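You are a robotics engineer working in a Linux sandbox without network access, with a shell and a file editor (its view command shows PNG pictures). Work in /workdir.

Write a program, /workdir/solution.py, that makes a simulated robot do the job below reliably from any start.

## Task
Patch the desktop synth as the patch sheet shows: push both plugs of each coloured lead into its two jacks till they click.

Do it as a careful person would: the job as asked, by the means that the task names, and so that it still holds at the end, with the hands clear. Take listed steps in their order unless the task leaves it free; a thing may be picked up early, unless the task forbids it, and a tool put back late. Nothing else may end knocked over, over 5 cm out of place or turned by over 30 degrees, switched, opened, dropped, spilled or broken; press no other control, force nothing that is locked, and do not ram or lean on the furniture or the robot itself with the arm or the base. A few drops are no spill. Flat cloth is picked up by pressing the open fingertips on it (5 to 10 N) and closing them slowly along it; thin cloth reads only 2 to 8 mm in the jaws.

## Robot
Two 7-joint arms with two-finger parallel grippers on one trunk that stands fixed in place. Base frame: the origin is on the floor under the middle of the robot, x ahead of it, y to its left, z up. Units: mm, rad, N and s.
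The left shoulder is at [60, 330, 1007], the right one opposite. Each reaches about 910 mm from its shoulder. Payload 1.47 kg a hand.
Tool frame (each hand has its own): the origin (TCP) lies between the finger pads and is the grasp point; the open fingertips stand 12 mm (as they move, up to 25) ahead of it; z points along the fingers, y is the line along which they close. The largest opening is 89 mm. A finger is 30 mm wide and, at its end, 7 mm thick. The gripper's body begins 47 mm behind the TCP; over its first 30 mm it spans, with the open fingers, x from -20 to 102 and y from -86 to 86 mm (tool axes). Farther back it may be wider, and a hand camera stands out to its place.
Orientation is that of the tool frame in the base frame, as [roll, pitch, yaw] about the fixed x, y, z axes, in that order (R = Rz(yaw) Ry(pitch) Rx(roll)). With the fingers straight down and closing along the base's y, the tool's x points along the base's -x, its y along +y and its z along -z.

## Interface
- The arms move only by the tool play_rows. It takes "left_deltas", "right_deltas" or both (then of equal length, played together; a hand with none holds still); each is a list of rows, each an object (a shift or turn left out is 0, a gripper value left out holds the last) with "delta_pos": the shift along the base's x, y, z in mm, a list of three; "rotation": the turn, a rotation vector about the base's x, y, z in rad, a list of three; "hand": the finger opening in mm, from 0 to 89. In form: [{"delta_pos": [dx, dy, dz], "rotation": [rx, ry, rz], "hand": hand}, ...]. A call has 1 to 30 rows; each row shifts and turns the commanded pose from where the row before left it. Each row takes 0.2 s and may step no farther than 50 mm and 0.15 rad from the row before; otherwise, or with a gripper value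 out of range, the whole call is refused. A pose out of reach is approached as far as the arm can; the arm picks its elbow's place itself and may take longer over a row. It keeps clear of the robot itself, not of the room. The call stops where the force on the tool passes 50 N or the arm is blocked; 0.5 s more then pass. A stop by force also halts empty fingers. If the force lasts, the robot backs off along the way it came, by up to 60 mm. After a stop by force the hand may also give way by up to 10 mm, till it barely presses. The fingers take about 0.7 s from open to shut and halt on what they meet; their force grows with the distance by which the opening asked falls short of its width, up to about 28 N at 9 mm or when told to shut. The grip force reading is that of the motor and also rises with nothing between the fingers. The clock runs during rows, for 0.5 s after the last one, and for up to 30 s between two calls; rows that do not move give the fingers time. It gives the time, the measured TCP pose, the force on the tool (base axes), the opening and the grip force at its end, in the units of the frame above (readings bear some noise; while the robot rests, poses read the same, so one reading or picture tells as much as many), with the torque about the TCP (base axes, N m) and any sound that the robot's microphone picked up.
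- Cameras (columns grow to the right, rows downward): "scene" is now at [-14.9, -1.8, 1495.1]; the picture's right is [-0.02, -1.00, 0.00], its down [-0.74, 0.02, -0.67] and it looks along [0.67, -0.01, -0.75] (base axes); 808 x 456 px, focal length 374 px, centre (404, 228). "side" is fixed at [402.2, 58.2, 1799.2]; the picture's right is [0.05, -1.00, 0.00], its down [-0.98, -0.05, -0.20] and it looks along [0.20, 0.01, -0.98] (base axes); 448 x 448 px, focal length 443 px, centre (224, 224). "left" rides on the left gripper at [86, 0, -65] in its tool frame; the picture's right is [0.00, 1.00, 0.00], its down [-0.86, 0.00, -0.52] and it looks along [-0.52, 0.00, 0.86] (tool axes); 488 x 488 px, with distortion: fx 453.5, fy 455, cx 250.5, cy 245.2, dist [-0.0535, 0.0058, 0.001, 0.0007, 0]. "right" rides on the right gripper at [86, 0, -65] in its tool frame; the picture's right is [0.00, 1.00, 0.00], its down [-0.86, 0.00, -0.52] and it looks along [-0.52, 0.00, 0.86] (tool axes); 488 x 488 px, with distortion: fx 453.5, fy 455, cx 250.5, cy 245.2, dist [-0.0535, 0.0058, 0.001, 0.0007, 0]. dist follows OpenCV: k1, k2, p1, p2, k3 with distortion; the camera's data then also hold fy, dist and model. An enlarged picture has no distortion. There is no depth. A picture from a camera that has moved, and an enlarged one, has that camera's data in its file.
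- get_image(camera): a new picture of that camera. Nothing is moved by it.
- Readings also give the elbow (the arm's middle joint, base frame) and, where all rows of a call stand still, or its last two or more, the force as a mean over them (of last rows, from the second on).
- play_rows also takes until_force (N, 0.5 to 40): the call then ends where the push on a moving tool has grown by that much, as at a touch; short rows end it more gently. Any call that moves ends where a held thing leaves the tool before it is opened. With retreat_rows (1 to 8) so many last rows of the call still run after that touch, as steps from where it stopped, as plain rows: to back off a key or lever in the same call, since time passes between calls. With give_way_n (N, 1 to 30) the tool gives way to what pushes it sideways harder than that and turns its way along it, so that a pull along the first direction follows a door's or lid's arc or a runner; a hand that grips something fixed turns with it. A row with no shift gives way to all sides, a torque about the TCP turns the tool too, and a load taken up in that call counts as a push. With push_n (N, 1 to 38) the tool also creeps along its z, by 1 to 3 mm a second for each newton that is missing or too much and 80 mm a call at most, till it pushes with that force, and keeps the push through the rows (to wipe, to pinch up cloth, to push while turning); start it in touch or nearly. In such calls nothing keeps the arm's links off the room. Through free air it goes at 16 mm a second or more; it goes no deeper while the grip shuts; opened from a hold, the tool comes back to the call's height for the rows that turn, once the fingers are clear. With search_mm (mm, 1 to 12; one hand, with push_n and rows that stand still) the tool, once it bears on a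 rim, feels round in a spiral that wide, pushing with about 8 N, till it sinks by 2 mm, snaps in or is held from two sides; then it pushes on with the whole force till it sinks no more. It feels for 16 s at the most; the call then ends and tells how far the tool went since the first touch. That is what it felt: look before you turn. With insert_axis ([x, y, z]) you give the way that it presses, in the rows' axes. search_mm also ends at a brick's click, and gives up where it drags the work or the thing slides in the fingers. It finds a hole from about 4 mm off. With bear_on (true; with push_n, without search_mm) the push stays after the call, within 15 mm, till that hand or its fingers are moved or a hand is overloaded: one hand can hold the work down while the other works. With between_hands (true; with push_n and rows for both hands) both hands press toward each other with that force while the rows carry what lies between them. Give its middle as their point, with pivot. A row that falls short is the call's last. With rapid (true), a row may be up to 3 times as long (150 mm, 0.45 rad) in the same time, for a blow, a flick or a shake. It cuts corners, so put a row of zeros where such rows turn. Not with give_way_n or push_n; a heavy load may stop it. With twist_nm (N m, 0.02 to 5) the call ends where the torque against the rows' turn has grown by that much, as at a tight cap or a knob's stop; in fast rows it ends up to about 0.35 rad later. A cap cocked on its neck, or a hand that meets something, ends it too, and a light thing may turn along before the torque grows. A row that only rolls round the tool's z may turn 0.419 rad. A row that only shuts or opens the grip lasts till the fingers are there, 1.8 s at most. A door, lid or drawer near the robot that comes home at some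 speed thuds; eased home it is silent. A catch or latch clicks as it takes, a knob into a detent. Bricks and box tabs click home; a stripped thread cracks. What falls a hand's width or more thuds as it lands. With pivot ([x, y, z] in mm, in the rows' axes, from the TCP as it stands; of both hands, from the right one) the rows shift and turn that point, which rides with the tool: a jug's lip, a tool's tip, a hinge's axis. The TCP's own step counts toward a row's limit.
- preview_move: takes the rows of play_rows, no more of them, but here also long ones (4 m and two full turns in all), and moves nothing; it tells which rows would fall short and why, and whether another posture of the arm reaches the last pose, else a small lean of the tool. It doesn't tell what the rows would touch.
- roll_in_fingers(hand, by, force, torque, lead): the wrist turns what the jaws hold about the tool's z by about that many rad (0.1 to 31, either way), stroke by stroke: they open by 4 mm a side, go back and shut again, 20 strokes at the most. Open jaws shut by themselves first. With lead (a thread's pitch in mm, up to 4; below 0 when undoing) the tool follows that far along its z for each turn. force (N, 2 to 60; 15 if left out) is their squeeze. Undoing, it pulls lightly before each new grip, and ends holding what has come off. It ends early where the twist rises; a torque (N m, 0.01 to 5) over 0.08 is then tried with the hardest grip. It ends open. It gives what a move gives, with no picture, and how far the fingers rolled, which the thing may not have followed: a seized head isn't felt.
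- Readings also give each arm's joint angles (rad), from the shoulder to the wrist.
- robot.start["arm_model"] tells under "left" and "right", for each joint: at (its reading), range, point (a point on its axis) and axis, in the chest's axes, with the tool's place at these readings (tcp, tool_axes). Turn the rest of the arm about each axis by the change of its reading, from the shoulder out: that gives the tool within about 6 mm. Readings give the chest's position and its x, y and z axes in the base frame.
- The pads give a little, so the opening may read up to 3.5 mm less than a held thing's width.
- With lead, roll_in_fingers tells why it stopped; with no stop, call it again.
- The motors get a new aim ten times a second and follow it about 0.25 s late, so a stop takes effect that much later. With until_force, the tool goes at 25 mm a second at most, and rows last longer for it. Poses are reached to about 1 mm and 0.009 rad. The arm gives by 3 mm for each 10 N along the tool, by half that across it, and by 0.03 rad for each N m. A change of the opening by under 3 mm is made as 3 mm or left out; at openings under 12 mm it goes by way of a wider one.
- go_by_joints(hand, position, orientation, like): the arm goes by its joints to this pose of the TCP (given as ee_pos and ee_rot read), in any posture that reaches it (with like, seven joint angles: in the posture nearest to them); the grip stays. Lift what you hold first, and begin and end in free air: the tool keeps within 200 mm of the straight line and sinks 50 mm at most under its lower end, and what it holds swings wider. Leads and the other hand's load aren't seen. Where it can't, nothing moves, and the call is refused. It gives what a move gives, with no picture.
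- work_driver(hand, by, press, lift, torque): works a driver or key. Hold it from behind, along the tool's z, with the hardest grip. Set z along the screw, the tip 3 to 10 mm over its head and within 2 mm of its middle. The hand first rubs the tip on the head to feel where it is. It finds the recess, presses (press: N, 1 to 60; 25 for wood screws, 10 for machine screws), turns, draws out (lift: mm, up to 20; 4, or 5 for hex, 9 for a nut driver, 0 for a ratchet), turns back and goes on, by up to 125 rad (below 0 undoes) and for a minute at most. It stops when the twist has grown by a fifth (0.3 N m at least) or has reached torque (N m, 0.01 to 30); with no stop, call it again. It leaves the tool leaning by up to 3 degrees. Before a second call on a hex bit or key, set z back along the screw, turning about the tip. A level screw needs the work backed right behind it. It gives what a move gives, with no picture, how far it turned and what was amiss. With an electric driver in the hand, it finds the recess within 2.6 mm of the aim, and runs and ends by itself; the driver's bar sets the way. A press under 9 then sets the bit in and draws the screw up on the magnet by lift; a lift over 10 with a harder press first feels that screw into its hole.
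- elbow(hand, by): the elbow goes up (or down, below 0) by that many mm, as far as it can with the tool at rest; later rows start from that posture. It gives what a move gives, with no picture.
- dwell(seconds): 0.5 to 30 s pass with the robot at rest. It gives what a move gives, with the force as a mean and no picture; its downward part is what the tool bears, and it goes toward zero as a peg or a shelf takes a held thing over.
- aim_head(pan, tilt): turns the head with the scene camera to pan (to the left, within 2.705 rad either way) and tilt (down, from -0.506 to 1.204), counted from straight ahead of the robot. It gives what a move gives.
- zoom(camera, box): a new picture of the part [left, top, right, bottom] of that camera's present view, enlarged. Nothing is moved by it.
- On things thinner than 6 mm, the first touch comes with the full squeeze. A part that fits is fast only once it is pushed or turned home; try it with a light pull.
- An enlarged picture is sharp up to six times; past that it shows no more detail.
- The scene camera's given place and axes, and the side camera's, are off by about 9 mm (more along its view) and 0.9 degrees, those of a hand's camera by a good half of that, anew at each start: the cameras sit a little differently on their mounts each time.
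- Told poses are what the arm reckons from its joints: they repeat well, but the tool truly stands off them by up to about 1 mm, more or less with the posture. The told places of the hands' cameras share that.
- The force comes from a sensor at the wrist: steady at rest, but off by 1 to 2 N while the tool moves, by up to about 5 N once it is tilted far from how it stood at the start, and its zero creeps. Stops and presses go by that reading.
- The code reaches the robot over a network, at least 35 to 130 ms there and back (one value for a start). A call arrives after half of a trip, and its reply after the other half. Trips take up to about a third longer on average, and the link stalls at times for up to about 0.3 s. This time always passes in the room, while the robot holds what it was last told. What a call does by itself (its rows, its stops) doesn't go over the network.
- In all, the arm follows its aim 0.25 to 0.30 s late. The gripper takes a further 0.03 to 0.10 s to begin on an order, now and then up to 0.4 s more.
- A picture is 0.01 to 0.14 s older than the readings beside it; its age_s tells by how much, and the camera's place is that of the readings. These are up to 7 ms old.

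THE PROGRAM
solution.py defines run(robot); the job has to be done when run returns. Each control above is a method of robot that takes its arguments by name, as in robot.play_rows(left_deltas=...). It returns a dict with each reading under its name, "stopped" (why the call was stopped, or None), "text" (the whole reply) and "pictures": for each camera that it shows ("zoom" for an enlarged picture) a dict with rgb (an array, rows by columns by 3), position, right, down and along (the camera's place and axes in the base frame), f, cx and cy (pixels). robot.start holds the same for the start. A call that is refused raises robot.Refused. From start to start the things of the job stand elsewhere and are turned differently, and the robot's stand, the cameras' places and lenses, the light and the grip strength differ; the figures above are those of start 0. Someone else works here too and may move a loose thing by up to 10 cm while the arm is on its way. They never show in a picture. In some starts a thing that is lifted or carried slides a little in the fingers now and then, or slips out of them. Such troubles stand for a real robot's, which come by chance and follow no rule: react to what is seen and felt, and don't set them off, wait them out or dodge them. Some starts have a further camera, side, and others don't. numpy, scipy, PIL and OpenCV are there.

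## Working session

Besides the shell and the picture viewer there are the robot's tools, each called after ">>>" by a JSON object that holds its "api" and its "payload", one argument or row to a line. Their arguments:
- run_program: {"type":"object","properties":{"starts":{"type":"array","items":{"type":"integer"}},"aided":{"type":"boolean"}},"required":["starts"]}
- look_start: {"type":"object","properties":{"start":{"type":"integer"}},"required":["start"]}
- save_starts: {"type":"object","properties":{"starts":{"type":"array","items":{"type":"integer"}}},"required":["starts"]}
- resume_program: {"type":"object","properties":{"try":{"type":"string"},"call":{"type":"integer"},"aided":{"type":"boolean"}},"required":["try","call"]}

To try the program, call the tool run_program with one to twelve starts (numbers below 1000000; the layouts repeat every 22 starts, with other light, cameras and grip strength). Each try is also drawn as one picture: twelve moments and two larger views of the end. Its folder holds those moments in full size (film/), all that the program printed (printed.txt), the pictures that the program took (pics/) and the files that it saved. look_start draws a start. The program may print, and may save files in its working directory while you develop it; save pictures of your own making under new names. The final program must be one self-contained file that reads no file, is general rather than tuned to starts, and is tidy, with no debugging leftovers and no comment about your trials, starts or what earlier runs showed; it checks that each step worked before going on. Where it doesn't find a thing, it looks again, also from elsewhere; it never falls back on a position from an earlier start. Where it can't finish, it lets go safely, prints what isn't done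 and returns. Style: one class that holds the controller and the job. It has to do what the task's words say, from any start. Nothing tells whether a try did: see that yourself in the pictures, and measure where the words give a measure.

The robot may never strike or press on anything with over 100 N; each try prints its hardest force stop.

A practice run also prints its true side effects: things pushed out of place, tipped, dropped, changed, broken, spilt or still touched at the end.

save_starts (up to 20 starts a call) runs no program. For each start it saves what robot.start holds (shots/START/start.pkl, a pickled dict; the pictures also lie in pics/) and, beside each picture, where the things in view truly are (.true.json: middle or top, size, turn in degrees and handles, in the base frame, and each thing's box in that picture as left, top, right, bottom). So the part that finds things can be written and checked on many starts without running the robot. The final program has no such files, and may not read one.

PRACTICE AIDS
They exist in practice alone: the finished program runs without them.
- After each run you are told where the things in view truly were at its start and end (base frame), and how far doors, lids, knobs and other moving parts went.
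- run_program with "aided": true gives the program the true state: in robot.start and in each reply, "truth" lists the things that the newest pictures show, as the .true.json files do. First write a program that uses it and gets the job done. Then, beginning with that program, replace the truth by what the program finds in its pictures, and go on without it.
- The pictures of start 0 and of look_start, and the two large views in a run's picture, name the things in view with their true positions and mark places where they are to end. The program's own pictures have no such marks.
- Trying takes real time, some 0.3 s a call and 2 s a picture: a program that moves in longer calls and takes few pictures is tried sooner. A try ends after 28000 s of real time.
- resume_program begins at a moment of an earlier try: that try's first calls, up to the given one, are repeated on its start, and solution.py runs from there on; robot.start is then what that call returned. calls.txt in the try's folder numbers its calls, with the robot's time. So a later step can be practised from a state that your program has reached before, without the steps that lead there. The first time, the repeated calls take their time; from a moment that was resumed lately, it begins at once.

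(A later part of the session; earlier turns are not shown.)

View /workdir/runs/025_start17/film.png

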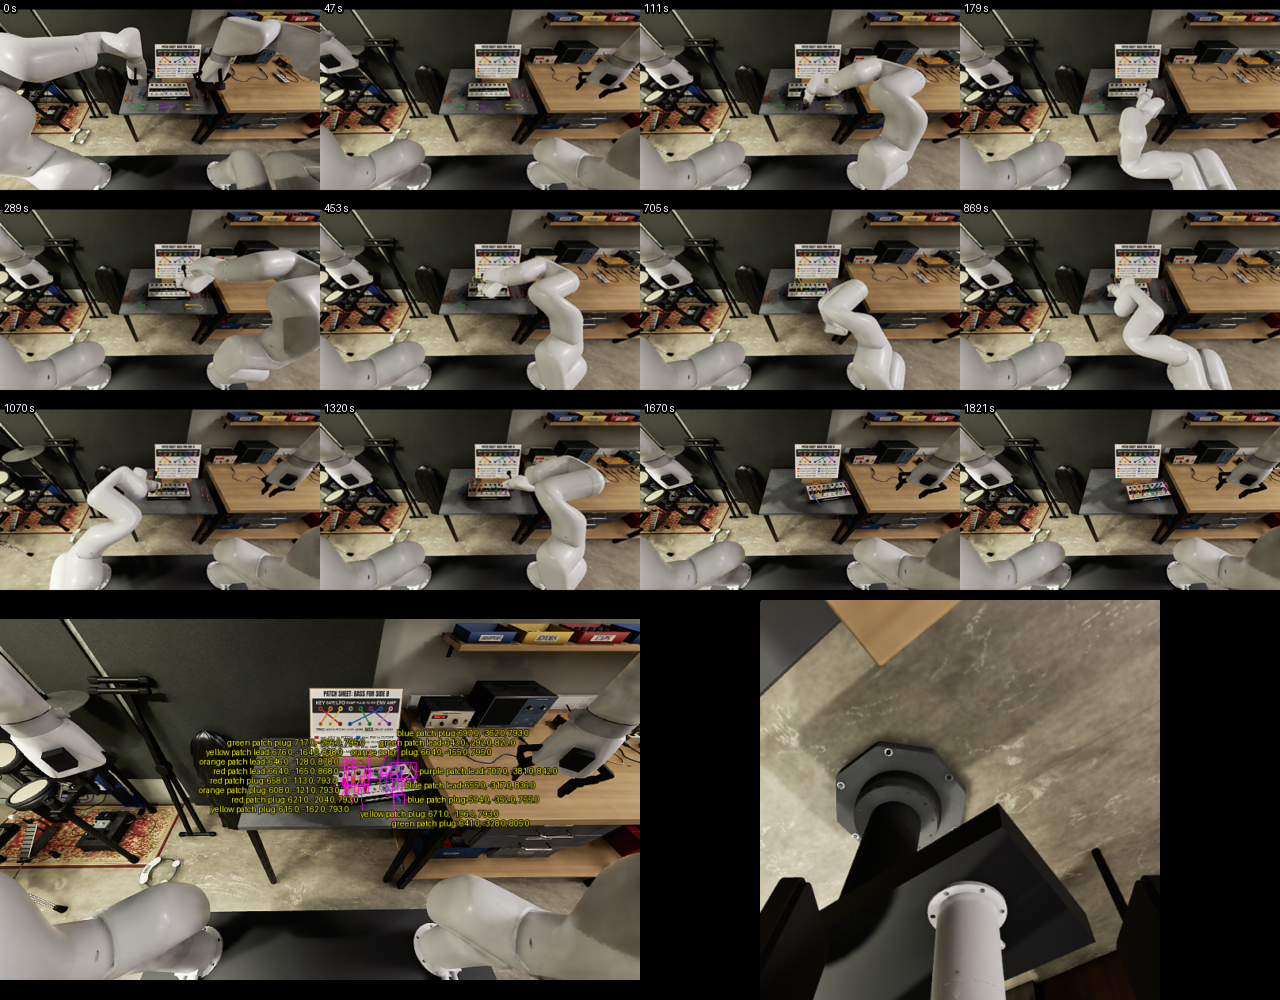

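```bash
cd /workdir && ./build.sh && wc -l solution.py && python3 -c "import ast;ast.parse(open('solution.py').read())" && cat build.sh && cat src/a_head.py
```

```text
1863 solution.py
#!/bin/bash
# dev build keeps the #dbg lines; "final" strips them
cd /workdir
if [ "$1" = final ]; then cat src/*.py | grep -v '#dbg$' > solution.py; else cat src/*.py > solution.py; fi
python3 -m py_compile solution.py
"""Patches the desktop synth as its patch sheet shows."""
import itertools
from collections import namedtuple

import cv2
import numpy as np
from scipy.optimize import least_squares
from scipy.spatial.distance import cdist
from scipy.spatial.transform import Rotation

UP = np.array([0.0, 0.0, 1.0])
HANDS = ("left", "right")

# Hue range (degrees) and range of saturation of each lead.
COLOURS = {
    "red": (-9, 10, 0.66, 1.01), "orange": (14, 40, 0.66, 1.01), "yellow": (42, 68, 0.48, 1.01),
    "green": (100, 160, 0.33, 1.01), "blue": (198, 238, 0.45, 1.01), "purple": (250, 294, 0.38, 1.01),
    "pink": (-54, -3, 0.22, 0.66),
}

# The synth in its own axes (mm): right, away and up from the middle of its front row.
PITCH, ROW_GAP, SYNTH_HEIGHT = 42.0, 50.0, 58.0
JACKS = np.array([[(k % 8 - 3.5) * PITCH, k // 8 * ROW_GAP, 0.0] for k in range(16)])

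# A plug (mm). Its place is its shoulder, where the pin leaves the barrel; its axis points along the pin.
RADIUS, BARREL, CONE, PIN = 7.0, 30.0, 10.0, 30.0
Plug = namedtuple("Plug", "shoulder axis")

# The hand in its own axes (mm).
FINGER_TIP, FINGER_HALF, OPEN, AJAR = 25.0, 15.0, 89.0, 24.0
CAMERA_EYE = np.array([86.0, 0.0, -65.0])
CAMERA_AXES = np.column_stack([[0, 1, 0], [-0.8567, 0, -0.5158], [-0.5158, 0, 0.8567]])

# How far off a hand camera usually sits (shift, turn) and the readings of joints 2 to 6 are.
FAULT_SIZES = np.repeat([3.0, 0.008, 0.002], [3, 3, 5])

# A stop on the arm's way: the tool's pose and the joint angles for it.
Stop = namedtuple("Stop", "position rotation joints")

# A way to take a plug: the tool's pose, the side it comes from, the plug in the tool's axes and the opening.
Grasp = namedtuple("Grasp", "position rotation side held opening")
POOR = 6.0  # grasps that cost this much are a last resort


def unit(v):
    v = np.asarray(v, float)
    return v / np.linalg.norm(v, axis=-1, keepdims=True)


def frame(z, x):
    """The rotation with this z axis and its x axis as near to x as can be."""
    z = unit(z)
    x = unit(x - z * np.dot(x, z))
    return np.column_stack([x, np.cross(z, x), z])


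def turn(vector):
    return cv2.Rodrigues(np.asarray(vector, float))[0]


def turn_between(start, end):
    return Rotation.from_matrix(end @ start.T).as_rotvec()


def middle_of(plug):
    """The middle of a plug's barrel."""
    return plug.shoulder - plug.axis * BARREL / 2


def softened(errors):
    """Errors with the large ones scaled down, so that strays do not sway a fit."""
    return errors / (1 + errors * errors) ** 0.25


def heading(angle):
    return np.array([np.cos(angle), np.sin(angle), 0.0])


def synth_axes(yaw):
    return np.column_stack([heading(yaw - np.pi / 2), heading(yaw), UP])


def project(view, points):
    """Pixels and depths of points in a picture."""
    local = (np.asarray(points, float) - view["eye"]) @ view["axes"]
    depth = np.maximum(local[..., 2], 1e-3)
    x, y = local[..., 0] / depth, local[..., 1] / depth
    k1, k2, p1, p2, k3 = view["dist"]
    r2 = np.minimum(x * x + y * y, 2.0)
    gain = 1 + r2 * (k1 + r2 * (k2 + r2 * k3))
    x, y = x * gain + 2 * p1 * x * y + p2 * (r2 + 2 * x * x), y * gain + p1 * (r2 + 2 * y * y) + 2 * p2 * x * y
    return np.stack([view["cx"] + view["f"] * x, view["cy"] + view["fy"] * y], -1), depth


def sample(image, pixels, outside=0.0):
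    """The values of a one-channel image at an array of pixels."""
    flat = np.clip(pixels, -1e4, 1e4).astype(np.float32).reshape(-1, 2)
    padded = np.resize(flat, (len(flat) // 512 + 1, 512, 2))
    values = cv2.remap(image, padded, None, cv2.INTER_LINEAR, borderValue=outside)
    return values.ravel()[:len(flat)].reshape(pixels.shape[:-1])


def plane_grid(origin, axes, across, along, step):
    a, b = np.meshgrid(np.arange(across[0], across[1] + step / 2, step), np.arange(along[0], along[1] + step / 2, step))
    return origin + a[..., None] * axes[:, 0] + b[..., None] * axes[:, 1]


class Setback(Exception):
    """A step did not work out and has to be tried anew."""


class Patcher:
    """Drives the robot and does the job: each lead goes to its front jack first, then to its back jack."""

    def __init__(self, robot):
        self.robot = robot
        self.state = robot.start
        self.models = robot.start["arm_model"]
        self.pan, self.tilt = robot.start["head pan, tilt"]
        self.faults = {hand: np.zeros(len(FAULT_SIZES)) for hand in HANDS}
        self.orders = {hand: self.reading(hand) for hand in HANDS}
        self.hull = self.tool_hull()
        self.hand = None          # the arm at work; the other one is parked
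        self.held = None          # the plug in its fingers, in the tool's axes
        self.synth = None         # [x, y, z, yaw] of the synth's front row
        self.synth_by_hand = {}   # the same as each arm measures it
        self.free_width = (-300.0, 300.0)
        self.patch = {}
        self.loose = {}           # for each colour its loose plugs as last seen
        self.missed = []          # where the fingers lately failed to take a plug
        self.seated = set()       # the jacks with a plug in them
        self.proud = set()        # those of them whose plug is not all the way home
        self.stuck = set()        # those whose plug did not click under a full push
        self.target = None        # the jack that is being worked on
        self.clicks = 0
        self.sweeps = 0
```

```bash
cd /workdir && cat src/d_arm.py
```

```text
    # ---- the arm's kinematics and the room it has ----

    def forward(self, hand, joints):
        """The tool's position and rotation and the joints' points and axes at these angles."""
        model = self.models[hand]
        rotation, shift, points, axes = np.eye(3), np.array(self.state["chest position"], float), [], []
        for point, axis, angle in zip(np.array(model["point"]), unit(model["axis"]), joints - np.array(model["at"])):
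            points.append(rotation @ point + shift)
            axes.append(rotation @ axis)
            rotation = rotation @ turn(axis * angle)
            shift = points[-1] - rotation @ point
        return rotation @ model["tcp"] + shift, rotation @ model["tool_axes"], np.array(points), np.array(axes)

    def shoulder(self, hand):
        return np.add(self.state["chest position"], self.models[hand]["point"][0])

    def ranges(self, hand):
        """The least and greatest joint angles to use: well within the limits, with the elbow bent."""
        low, high = np.array(self.models[hand]["range"]).T + [[0.27], [-0.27]]
        low[3], high[3] = 0.72, 2.9
        return low, high

    def posture(self, hand, position, rotation):
        """Elbow-up joint angles for a tool pose, or None."""
        low, high = self.ranges(hand)
        wrist = position - rotation[:, 2] * 247 - self.shoulder(hand)
        bearing = np.arctan2(wrist[1], wrist[0])
        if np.linalg.norm(wrist) > 720 or abs(bearing) > 1.7:
            return None
        pitch = np.arctan2(rotation[:, 2] @ heading(bearing), -rotation[2, 2])
        joints = np.array([bearing * self.models[hand]["axis"][0][2], 0.5, 0, 1.5, 0, 1.0 - pitch, 0])
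        _, rest, _, axes = self.forward(hand, joints)
        joints[6] = np.arctan2(np.cross(rest[:, 0], rotation[:, 0]) @ axes[6], rest[:, 0] @ rotation[:, 0])
        for _ in range(40):
            joints = np.clip(joints, low, high)
            now, turned, points, axes = self.forward(hand, joints)
            error = np.append((position - now) / 300, turn_between(turned, rotation))
            if np.linalg.norm(error) < 2e-3:
                return joints if abs(joints[2]) < 0.9 else None
            slopes = np.vstack([np.cross(axes, now - points).T / 300, axes.T])
            weights = np.array([1, 1, 0.25, 1, 1, 1, 1]) * np.where((joints <= low) | (joints >= high), 0.05, 1)
            change = weights * (slopes.T @ np.linalg.solve((slopes * weights) @ slopes.T + 1e-3 * np.eye(6), error))
            joints = joints + change * min(1, 0.3 / abs(change).max())
        return None

    @staticmethod
    def tool_hull():
        """Points on the hand with its fingers ajar; the first eight are the corners of the fingertips."""
        inner = AJAR / 2
        slices = [(FINGER_TIP, 15, inner + 7), (17, 15, inner + 13), (5, 15, inner + 13), (-10, 15, inner + 14),
                  (-22, 13, inner + 19), (-33, 12, 48), (-45, 12, 65), (-60, 12, 62), (-47, 20, 45), (-60, 25, 52),
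                  (-80, 31, 52), (-110, 38, 52), (-150, 38, 46), (-175, 36, 52)]
        points = [(x, y, FINGER_TIP) for x in (-15, 15) for y in (-inner - 7, -inner, inner, inner + 7)]
        for z, half, width in slices[1:]:
            points += [(x, y, z) for x in (-half, half) for y in np.linspace(-width, width, 2 + int(width // 6))
                       if abs(y) >= inner or z < -20]
        points += [(x, y, z) for x, z in ((79, -81), (99, -68), (113, -90), (93, -102)) for y in (-14, 0, 14)]
        points += [(45 * np.cos(a), 45 * np.sin(a), z) for a in np.arange(8) * np.pi / 4 for z in (-210, -250)]
        return np.array(points, float)

    def place(self, local):
        """Base-frame position of a point given in the synth's axes."""
        return self.synth[:3] + np.asarray(local, float) @ synth_axes(self.synth[3]).T

    def local(self, points):
        return (points - self.synth[:3]) @ synth_axes(self.synth[3])

    @property
    def table(self):
        return self.synth[2] - SYNTH_HEIGHT

    def solids(self):
        """Boxes (left, right, front, back, top) round the synth, its knobs and the plugs in its other jacks."""
        boxes = [(-196, 196, -37, 135, 2), (-162, 162, 91, 117, 21)]
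        for u, v, _ in JACKS[sorted(self.seated - {self.target})]:
            boxes += [(u - 8, u + 8, v - 8, v + 8, 31), (u - 4, u + 4, v - 4, v + 4, 40)]
        return boxes

    def loops(self):
        """Boxes round the cords that rise from seated plugs; a lead with both ends in stands as a tall loop."""
        boxes = []
        for jacks in self.patch.values():
            across = [JACKS[jack][0] for jack in jacks if jack in self.seated]
            if len(across) == 2:
                boxes.append((min(across) - 20, max(across) + 20, -10, 90, 120))
            elif across:
                boxes.append((across[0] - 30, across[0] + 30, -15, 30, 75))
        return boxes

    def distances(self, points, boxes):
        """Each point's distance from the nearest box, below 0 inside one."""
        u0, u1, v0, v1, top = np.array(boxes, float).T
        u, v, w = np.moveaxis(self.local(points)[..., None], -2, 0)
        gaps = np.stack([np.maximum(u0 - u, u - u1), np.maximum(v0 - v, v - v1), w - top])
        return (np.linalg.norm(np.maximum(gaps, 0), axis=0) + np.minimum(gaps.max(0), 0)).min(-1)

    def clearances(self, points, cords=False):
        """Each point's distance from the table, the synth, its plugs, the sheet and what may flank the table.

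        With cords, the room that the loops of patched leads may take counts too.
        """
        far = 2000
        left, right = self.free_width
        boxes = self.solids() + [(-far, far, -far, far, -SYNTH_HEIGHT), (-260, 260, 150, far, 400),
                                 (-far, left, -260, far, 85), (right, far, -260, far, 85)]
        return self.distances(points, boxes + (self.loops() if cords else []))

    def room(self, position, rotation, cords=False):
        """The hand's clearance at a pose."""
        return self.clearances(position + self.hull @ rotation.T, cords).min()

    def wrist_room(self, hand, joints):
        _, _, points, axes = self.forward(hand, joints)
        return self.clearances(points[5] + np.outer([-25, 0, 25], axes[5])).min() - 42

    def strain(self, hand, position, rotation):
        """How far the arm has to fold for a pose: 0 for an easy one, infinite for one out of reach."""
        joints = self.posture(hand, position, rotation)
        if joints is None or self.wrist_room(hand, joints) < 4:
            return np.inf
        return 10 * max(0, joints[3] - 2.35) + 5 * max(0, -0.85 - joints[5])

    def reaches(self, hand, position, rotation):
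        return self.strain(hand, position, rotation) < np.inf

    # ---- moving ----

    def reading(self, hand):
        rotation = Rotation.from_euler("xyz", self.state[hand + "_ee_rot"]).as_matrix()
        return np.array(self.state[hand + "_ee_pos"], float), rotation

    def actual(self, hand, position, rotation):
        """Where the hand truly is when the arm, in about its present posture, reckons it at this pose."""
        spin, shift = self.sag(self.forward(hand, self.joints(hand))[2:], self.faults[hand])
        return spin @ position + shift, spin @ rotation

    def reckoned(self, hand, joints, position, rotation):
        """The pose to ask of the arm, at about these angles, for the hand to get to this true pose."""
        spin, shift = self.sag(self.forward(hand, joints)[2:], self.faults[hand])
        return (position - shift) @ spin, spin.T @ rotation

    def pose(self):
        """Where the working hand is."""
        return self.actual(self.hand, *self.reading(self.hand))

    def aim(self):
        """Where the working hand has been sent."""
        return self.actual(self.hand, *self.orders[self.hand])

    def joints(self, hand):
        return np.array(self.state[hand + "_joint angles"], float)

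    def force(self):
        return np.array(self.state[self.hand + "_wrist_force"], float)

    def width(self):
        return self.state[self.hand + "_width"]

    def note(self, reply):
        """Keeps a reply's readings and counts the clicks heard."""
        self.state = reply
        self.clicks += any(line.startswith("heard") and ("snap" in line or "click" in line)
                           for line in reply["text"].splitlines())

    def play(self, path, step=40.0, opening=None, **options):
        """Moves through (position, rotation) poses; True if nothing stopped the hand on the way."""
        hand = self.hand
        (position, rotation), rows = self.orders[hand], []
        for pose in path:
            goal, turned = self.reckoned(hand, self.joints(hand), *pose)
            shift, spin = goal - position, turn_between(rotation, turned)
            count = int(max(1, np.ceil(np.linalg.norm(shift) / step), np.ceil(np.linalg.norm(spin) / 0.12)))
            rows += [{"delta_pos": (shift / count).tolist(), "rotation": (spin / count).tolist()} for _ in range(count)]
            position, rotation = goal, turned
        if opening is not None:
            rows[0]["hand"] = opening
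        for first in range(0, len(rows), 30):
            self.note(self.robot.play_rows(**{hand + "_deltas": rows[first:first + 30]}, **options))
            self.trace(hand, position, len(rows), options)  #dbg
            if self.state["stopped"] or "out of reach" in self.state["text"]:
                self.orders[hand] = self.reading(hand)
                return False
        self.orders[hand] = position, rotation
        return True

    def move(self, position, rotation=None, **options):
        return self.play([(position, self.aim()[1] if rotation is None else rotation)], **options)

    def shift(self, offset, **options):
        return self.move(self.aim()[0] + offset, **options)

    def grip(self, opening):
        self.note(self.robot.play_rows(**{self.hand + "_deltas": [{"hand": opening}]}))

    def between(self, first, last):
        """The tool poses on the way from one set of joint angles to another."""
        count = 3 + int(abs(last - first).max() / 0.15)
        return [self.forward(self.hand, first + (last - first) * t)[:2] for t in np.linspace(0, 1, count)]

    def stop_at(self, joints):
        return Stop(*self.forward(self.hand, joints)[:2], joints)

    def swing(self, stop, splits=2):
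        """Goes to a stop by the joints; where that is refused, in halves, or at last by rows along the same way."""
        hand = self.hand
        position, rotation = self.reckoned(hand, stop.joints, stop.position, stop.rotation)
        orientation = Rotation.from_matrix(rotation).as_euler("xyz").tolist()
        try:
            self.note(self.robot.go_by_joints(hand=hand, position=position.tolist(), orientation=orientation,
                                              like=stop.joints.tolist()))
            self.orders[hand] = position, rotation
            self.trace(hand, position, 0, "joints")  #dbg
        except self.robot.Refused:
            self.log("REFUSED", self.joints(hand), stop.joints)  #dbg
            if splits:
                self.swing(self.stop_at((self.joints(hand) + stop.joints) / 2), splits - 1)
                self.swing(stop, splits - 1)
            else:
                self.play(self.between(self.joints(hand), stop.joints)[1:-1] + [stop[:2]])
        if self.state["stopped"] or np.linalg.norm(self.pose()[0] - stop.position) > 8:
            self.orders[hand] = self.reading(hand)
            raise Setback(f"the {hand} arm was stopped on its way")

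    def within_reach(self, position, rotation):
        """The position, drawn toward the shoulder or away from it as far as the arm needs."""
        inward = unit((self.shoulder(self.hand) - position) * [1, 1, 0])
        for back in (0, 10, 20, 35, 50, 70, -20, -40, -70):
            if self.posture(self.hand, position + inward * back, rotation) is not None:
                return position + inward * back
        return position

    def routes(self, position, rotation):
        """Lists of stops that lead to a pose or to above it: the direct ones first, then those with a detour."""
        ends = []
        for lift in (0, 40, 80, 130, 190):
            end = self.within_reach(position + UP * lift, rotation)
            joints = self.posture(self.hand, end, rotation)
            if joints is not None:
                ends.append(Stop(end, rotation, joints))
                yield ends[-1:]
        low, high = self.ranges(self.hand)
        for end in ends:
            for shoulder, elbow, wrist in itertools.product((-0.35, 0), (0, -0.35, 0.35), (0, -0.35, 0.35)):
                bent = (self.joints(self.hand) + end.joints) / 2 + [0, shoulder, 0, elbow, 0, wrist, 0]
                yield [self.stop_at(np.clip(bent, low, high)), end]
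            yield [self.parking(), end]

    def way(self, position, rotation):
        """The first route from here to a pose that leaves ample room, or else the roomiest: (room, stops)."""
        here, best = self.joints(self.hand), (-np.inf, [])
        ample = min(25, self.room(*self.stop_at(here)[:2], cords=True) - 3)
        for stops in self.routes(position, rotation):
            postures = [here] + [stop.joints for stop in stops]
            room = min(self.room(*pose, cords=True) for leg in zip(postures, postures[1:]) for pose in self.between(*leg))
            best = max(best, (room, stops), key=lambda route: route[0])
            if room > ample:
                break
        return best

    def withdraw(self, least=0):
        """Backs the hand out from among the cords, along its fingers and at least this far, dodging any that it hooks."""
        start, rotation = self.aim()
        way, hull, loops = unit(UP * 0.15 - rotation[:, 2]), self.hull @ rotation.T, self.loops()

        def clear(place):
            return np.linalg.norm(place - start) >= least and (not loops or self.distances(place + hull, loops).min() > 28)

        for dodge in np.array([(0, 0, 0), (-10, 0, 0), (0, 14, 0), (0, -14, 0), (-25, 0, 0), (25, 0, 0), (0, 0, 0)]):
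            line = self.aim()[0] + np.arange(0, 300, 5)[:, None] * way
            end = next(filter(clear, line), line[-1])
            if clear(line[0]) or self.move(end, rotation, step=5, until_force=4):
                return
            here = self.pose()[0]
            self.log("leave stopped", (here - start) @ rotation, self.force(), bool(self.state["stopped"]))  #dbg
            if not self.state["stopped"]:
                way = unit(way + UP * 0.5)
                continue
            slack = here + unit(start - here + 1e-6) * min(12, np.linalg.norm(start - here))
            self.move(slack, step=6)
            if self.room(slack + rotation @ dodge, rotation) > 2:
                self.move(slack + rotation @ dodge, step=5, until_force=4)
        raise Setback("the hand is caught in a cord")

    def travel(self, position, rotation, opening=None):
        """Takes the empty hand to a pose in free air, over whatever lies between."""
        self.withdraw()
        room, stops = self.way(position, rotation)
        for _ in range(4):
            here, turned = self.aim()
            higher = self.within_reach(here + UP * 45, turned)
            if room > (12 if self.room(here, turned, cords=True) > 35 else 25) or self.posture(self.hand, higher, turned) is None:
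                break
            self.move(higher)
            room, stops = self.way(position, rotation)
        if room < 25 or len(stops) > 1: self.log("detour", room, len(stops))  #dbg
        if room < -5:
            raise Setback("there is no free way for the arm")
        for stop in stops:
            self.swing(stop)
        if (opening is not None and abs(opening - self.width()) > 3) or np.linalg.norm(stops[-1].position - position) > 1:
            if not self.play([(position, rotation)] * 3, opening=opening):
                raise Setback("the hand was stopped on its way down")

    def parking(self):
        """Where the working arm is out of the way and out of the head camera's sight."""
        bearing = self.pan + (0.6 if self.hand == "left" else -0.6)
        position, rotation = self.shoulder(self.hand) + heading(bearing) * 370 + UP * 90, frame(-UP, heading(bearing))
        return Stop(position, rotation, self.posture(self.hand, position, rotation))

    def use(self, hand):
        """Makes this the arm at work (None for neither) and parks the other one."""
        if self.hand not in (None, hand):
            self.travel(*self.parking()[:2])
        self.hand = hand
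        if hand is not None:
            if hand not in self.synth_by_hand:
                self.calibrate()
            self.synth = self.synth_by_hand[hand]

    # ---- looking ----

    def picture(self):
        """A picture from the working hand's camera, once the arm has come to rest."""
        self.note(self.robot.dwell(seconds=0.5))
        view = self.develop(self.robot.get_image(camera=self.hand)["pictures"][self.hand])
        view["told"] = view["eye"], view["axes"], self.forward(self.hand, self.joints(self.hand))[2:]
        return self.corrected(view, self.faults[self.hand])

    def head_picture(self, points=None):
        """A picture from the head camera, enlarged to these points if there are any."""
        view = self.develop(self.robot.get_image(camera="scene")["pictures"]["scene"])
        if points is None:
            return view
        pixels, size = project(view, points)[0], np.array(view["grey"].shape[::-1])
        corner = np.clip(pixels.min(0), 0, size - 40)
        box = np.append(corner, np.clip(pixels.max(0), corner + 40, size))
        return self.develop(self.robot.zoom(camera="scene", box=box.astype(int).tolist())["pictures"]["zoom"])

    def viewpoint(self, target, distance, ahead, aside, twist=0.0, others=()):
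        """A reachable tool pose from which the camera sees target, slanted by about these angles (degrees).

        Its line of sight differs clearly from those of the other views.
        """
        reach = target - self.shoulder(self.hand)
        bearing = np.arctan2(reach[1], reach[0]) + np.radians(twist)
        changes = itertools.product((0, 12, 24, 36, -12, -24, -36, -48), (0, -15, 15), (0, 50, 100))
        for more, across, farther in sorted(changes, key=lambda change: np.abs(change) @ [1, 1.4, 0.27]):
            slant = np.tan(np.radians([min(ahead + more, 58), aside + across]))
            along = unit(slant[0] * heading(bearing) + slant[1] * heading(bearing + np.pi / 2) - UP)
            if any(along @ view["axes"][:, 2] > np.cos(np.radians(14)) for view in others):
                continue
            rotation = frame(along, heading(bearing - np.pi / 2)) @ CAMERA_AXES.T
            rotation = frame(rotation[:, 2], rotation[:, 0])
            position = target - along * (distance + farther) - rotation @ CAMERA_EYE
            if self.room(position, rotation, cords=True) > 35 and self.strain(self.hand, position, rotation) < 3.5:
                return position, rotation
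        return None

    def look(self, target, *station, others=()):
        """A picture of target from a viewpoint, or None if the arm gets to none."""
        pose = self.viewpoint(target, *station, others=others)
        if pose is None:
            return None
        try:
            self.travel(*pose, opening=OPEN)
        except Setback:
            self.log("SETBACK in look")  #dbg
            return None
        return self.picture()

    def calibrate(self):
        """Measures the synth's pose with the working arm, and the faults of that arm and its camera along with it."""
        hand = self.hand
        for ahead in (25, 10, 40):
            view = self.look(self.place([0, 35, 0]), 420, ahead, 0)
            score, pose = self.refine_panel(view, self.synth, 32) if view else (0, None)
            if score > 0.6:
                break
        else:
            raise Setback(f"the {hand} camera does not see the synth")
        self.synth, sightings, misfit = pose, [], np.inf
        stations = [None, (0, 280, 20, 0, 0), (-70, 230, 15, 15, 30), (-60, 210, 43, 0, 0), (60, 210, 43, 0, 0),
                    (70, 230, 15, -15, -30), (0, 240, 30, -20, 0), (0, 240, 30, 20, 0)]
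        for station in stations:
            view = view if station is None else self.look(self.place([station[0], 20, 0]), *station[1:])
            numbers, places = self.find_jacks(view, self.synth) if view else ([], None)
            empty = [k for k, jack in enumerate(numbers) if jack not in self.seated]
            if len(empty) >= 3:
                sightings.append((view, np.take(numbers, empty), project(view, places[empty])[0]))
                if len(sightings) > 1:
                    self.synth, self.faults[hand], misfit = self.adjust(sightings, self.synth, self.faults[hand])
                self.log("jacks", len(numbers), self.synth, self.faults[hand] / FAULT_SIZES, misfit)  #dbg
        if len(sightings) < 3 or misfit > 1:
            self.faults[hand] = np.zeros(len(FAULT_SIZES))
            raise Setback(f"the {hand} camera does not make out the jacks")
        for other, known in self.synth_by_hand.items():
            if np.linalg.norm((known - self.synth) * [1, 1, 0, 150]) > 12:
                self.synth_by_hand[other] = self.synth
        self.synth_by_hand[hand] = self.synth

    def displace(self, change):
        """Takes it that the synth has been moved by this much."""
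        self.synth_by_hand = {hand: known + change for hand, known in self.synth_by_hand.items()}
        self.synth = self.synth_by_hand[self.hand]

    def sight_synth(self):
        """A picture of the synth from the working hand and its rough pose in it; the head helps if it is not found."""
        for ahead in (20, 8, 32):
            view = self.look(self.place([0, 35, 0]), 400, ahead, 0)
            if view is not None:
                x, y, z, yaw = pose = self.synth
                stayed = self.match_panel(view, pose[:3], 3, [z], [yaw], 3.0)[0]
                score, rough = self.match_panel(view, pose[:3], 120, [z], yaw + np.radians(np.arange(-30, 31, 2)), 3.0)
                self.log("sight", stayed, score)  #dbg
                if score > 0.55:
                    return view, self.refine_panel(view, rough, 0)[1] if score > stayed + 0.08 else pose
            if ahead == 8:
                hand = self.hand
                self.use(None)
                seen = self.find_synth()
                self.use(hand)
                self.displace((seen - self.synth) * [1, 1, 0, 1])
        raise Setback(f"the {self.hand} camera does not see the synth")

    def follow_synth(self):
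        """Looks whether the synth has been moved; the jacks that are seen empty."""
        view, pose = self.sight_synth()
        numbers, places = self.find_jacks(view, pose)
        empty = np.array([k not in self.seated for k in numbers], bool)

        def misfit(change):
            jacks = pose[:3] + np.append(change[:2], 0) + JACKS[numbers] @ synth_axes(pose[3] + change[2] / 150).T
            return np.append((jacks - places)[empty, :2].ravel(), change * [0.05, 0.05, 0.2])

        change = least_squares(misfit, np.zeros(3), loss="soft_l1", f_scale=0.4).x
        change = pose + [change[0], change[1], 0, change[2] / 150] - self.synth
        self.log("follow", numbers, change * [1, 1, 1, 150])  #dbg
        if np.linalg.norm(change * [1, 1, 0, 150]) > 0.9:
            self.displace(change)
        return numbers

    def find_synth(self):
        """The synth's pose as the head camera finds it, turning the head if need be."""
        for offset in (0, 0.3, -0.3, 0.7, -0.7):
            self.note(self.robot.aim_head(pan=self.pan + offset, tilt=self.tilt))
            score, pose = self.find_panel(self.head_picture())
            if score > 0.6:
                corners = np.array([(u, v, 0) for u in (-260, 260) for v in (-90, 190)])
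                score, pose = self.refine_panel(self.head_picture(pose[:3] + corners @ synth_axes(pose[3]).T), pose, 40)
                self.log("synth", score, pose)  #dbg
                if score > 0.7:
                    return pose
        raise Setback("the synth was not found")

    def find_patch(self):
        """Reads the sheet with the head camera, or else with a hand's."""
        patch = self.read_sheet(self.head_picture(self.place([(u, 200, w) for u in (-260, 260) for w in (20, 340)])), self.synth)
        for aside in (0, 70, -70):
            if patch is None:
                self.use(self.nearer_hand(self.synth[:3]))
                sight = unit(self.place([0, 200, 170]) - self.place([aside, -150, 330]))
                rotation = frame(sight, synth_axes(self.synth[3])[:, 0]) @ CAMERA_AXES.T
                self.travel(self.place([aside, -150, 330]) - rotation @ CAMERA_EYE, frame(rotation[:, 2], rotation[:, 0]), OPEN)
                patch = self.read_sheet(self.picture(), self.synth)
        if patch is None:
            raise Setback("the patch sheet could not be read")
        self.patch = patch
        self.log("patch", patch)  #dbg

    def survey(self, colours):
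        """Notes roughly where these leads' plugs lie, as the head camera sees them; the order in which to take them.

        Leads in front of the synth come first, but not from under the plugs of another one.
        """
        height = RADIUS - SYNTH_HEIGHT
        view = self.head_picture(self.place([(u, v, height) for u in (-470, 470) for v in (-220, 220)]))
        points = plane_grid(self.place([0, 0, height]), synth_axes(self.synth[3]), (-460, 460), (-230, 210), 2.0).reshape(-1, 3)
        box = self.place([(u, v, w) for u in (-203, 203) for v in (-40, 250) for w in (4, -SYNTH_HEIGHT)])
        directions = np.array([heading(angle) for angle in np.arange(36) * np.pi / 18])
        for colour in colours:
            cv2.fillConvexPoly(self.mask(view, colour), cv2.convexHull(project(view, box)[0].astype(np.int32)), 0)
            guesses = self.guess_plugs([view], colour, points, directions)
            self.loose[colour] = plugs = [plug for score, plug in guesses if score > 0.72][:2]
            self.log("survey", colour, [(round(float(s), 2), self.local(p.shoulder).round()) for s, p in guesses[:4]])  #dbg
            if len(plugs) == 2 and np.linalg.norm(plugs[0].shoulder - plugs[1].shoulder) < 90:
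                self.widen(plugs)

        def rank(colour):
            cord = points[sample(self.mask(view, colour), project(view, points)[0]) > 0.5]
            others = [self.spine(plug) for name, plugs in self.loose.items() if name != colour for plug in plugs]
            pinned = len(cord) and any(cdist(other, cord).min() < 4 for other in others)
            places = [self.local(plug.shoulder) for plug in self.loose[colour]]
            return np.mean([v + abs(u) / 3 for u, v, _ in places] or [500]) + 120 * pinned

        self.log("ranks", {colour: round(rank(colour)) for colour in colours})  #dbg
        return sorted(colours, key=rank)

    def widen(self, plugs):
        """Where plugs lie, the table is free of furniture."""
        across = [self.local(middle_of(plug))[0] for plug in plugs]
        self.free_width = (min([self.free_width[0]] + [u - 48 for u in across]),
                           max([self.free_width[1]] + [u + 48 for u in across]))

    def nearer_hand(self, point):
        return min(HANDS, key=lambda hand: np.linalg.norm(point - self.shoulder(hand)))
```

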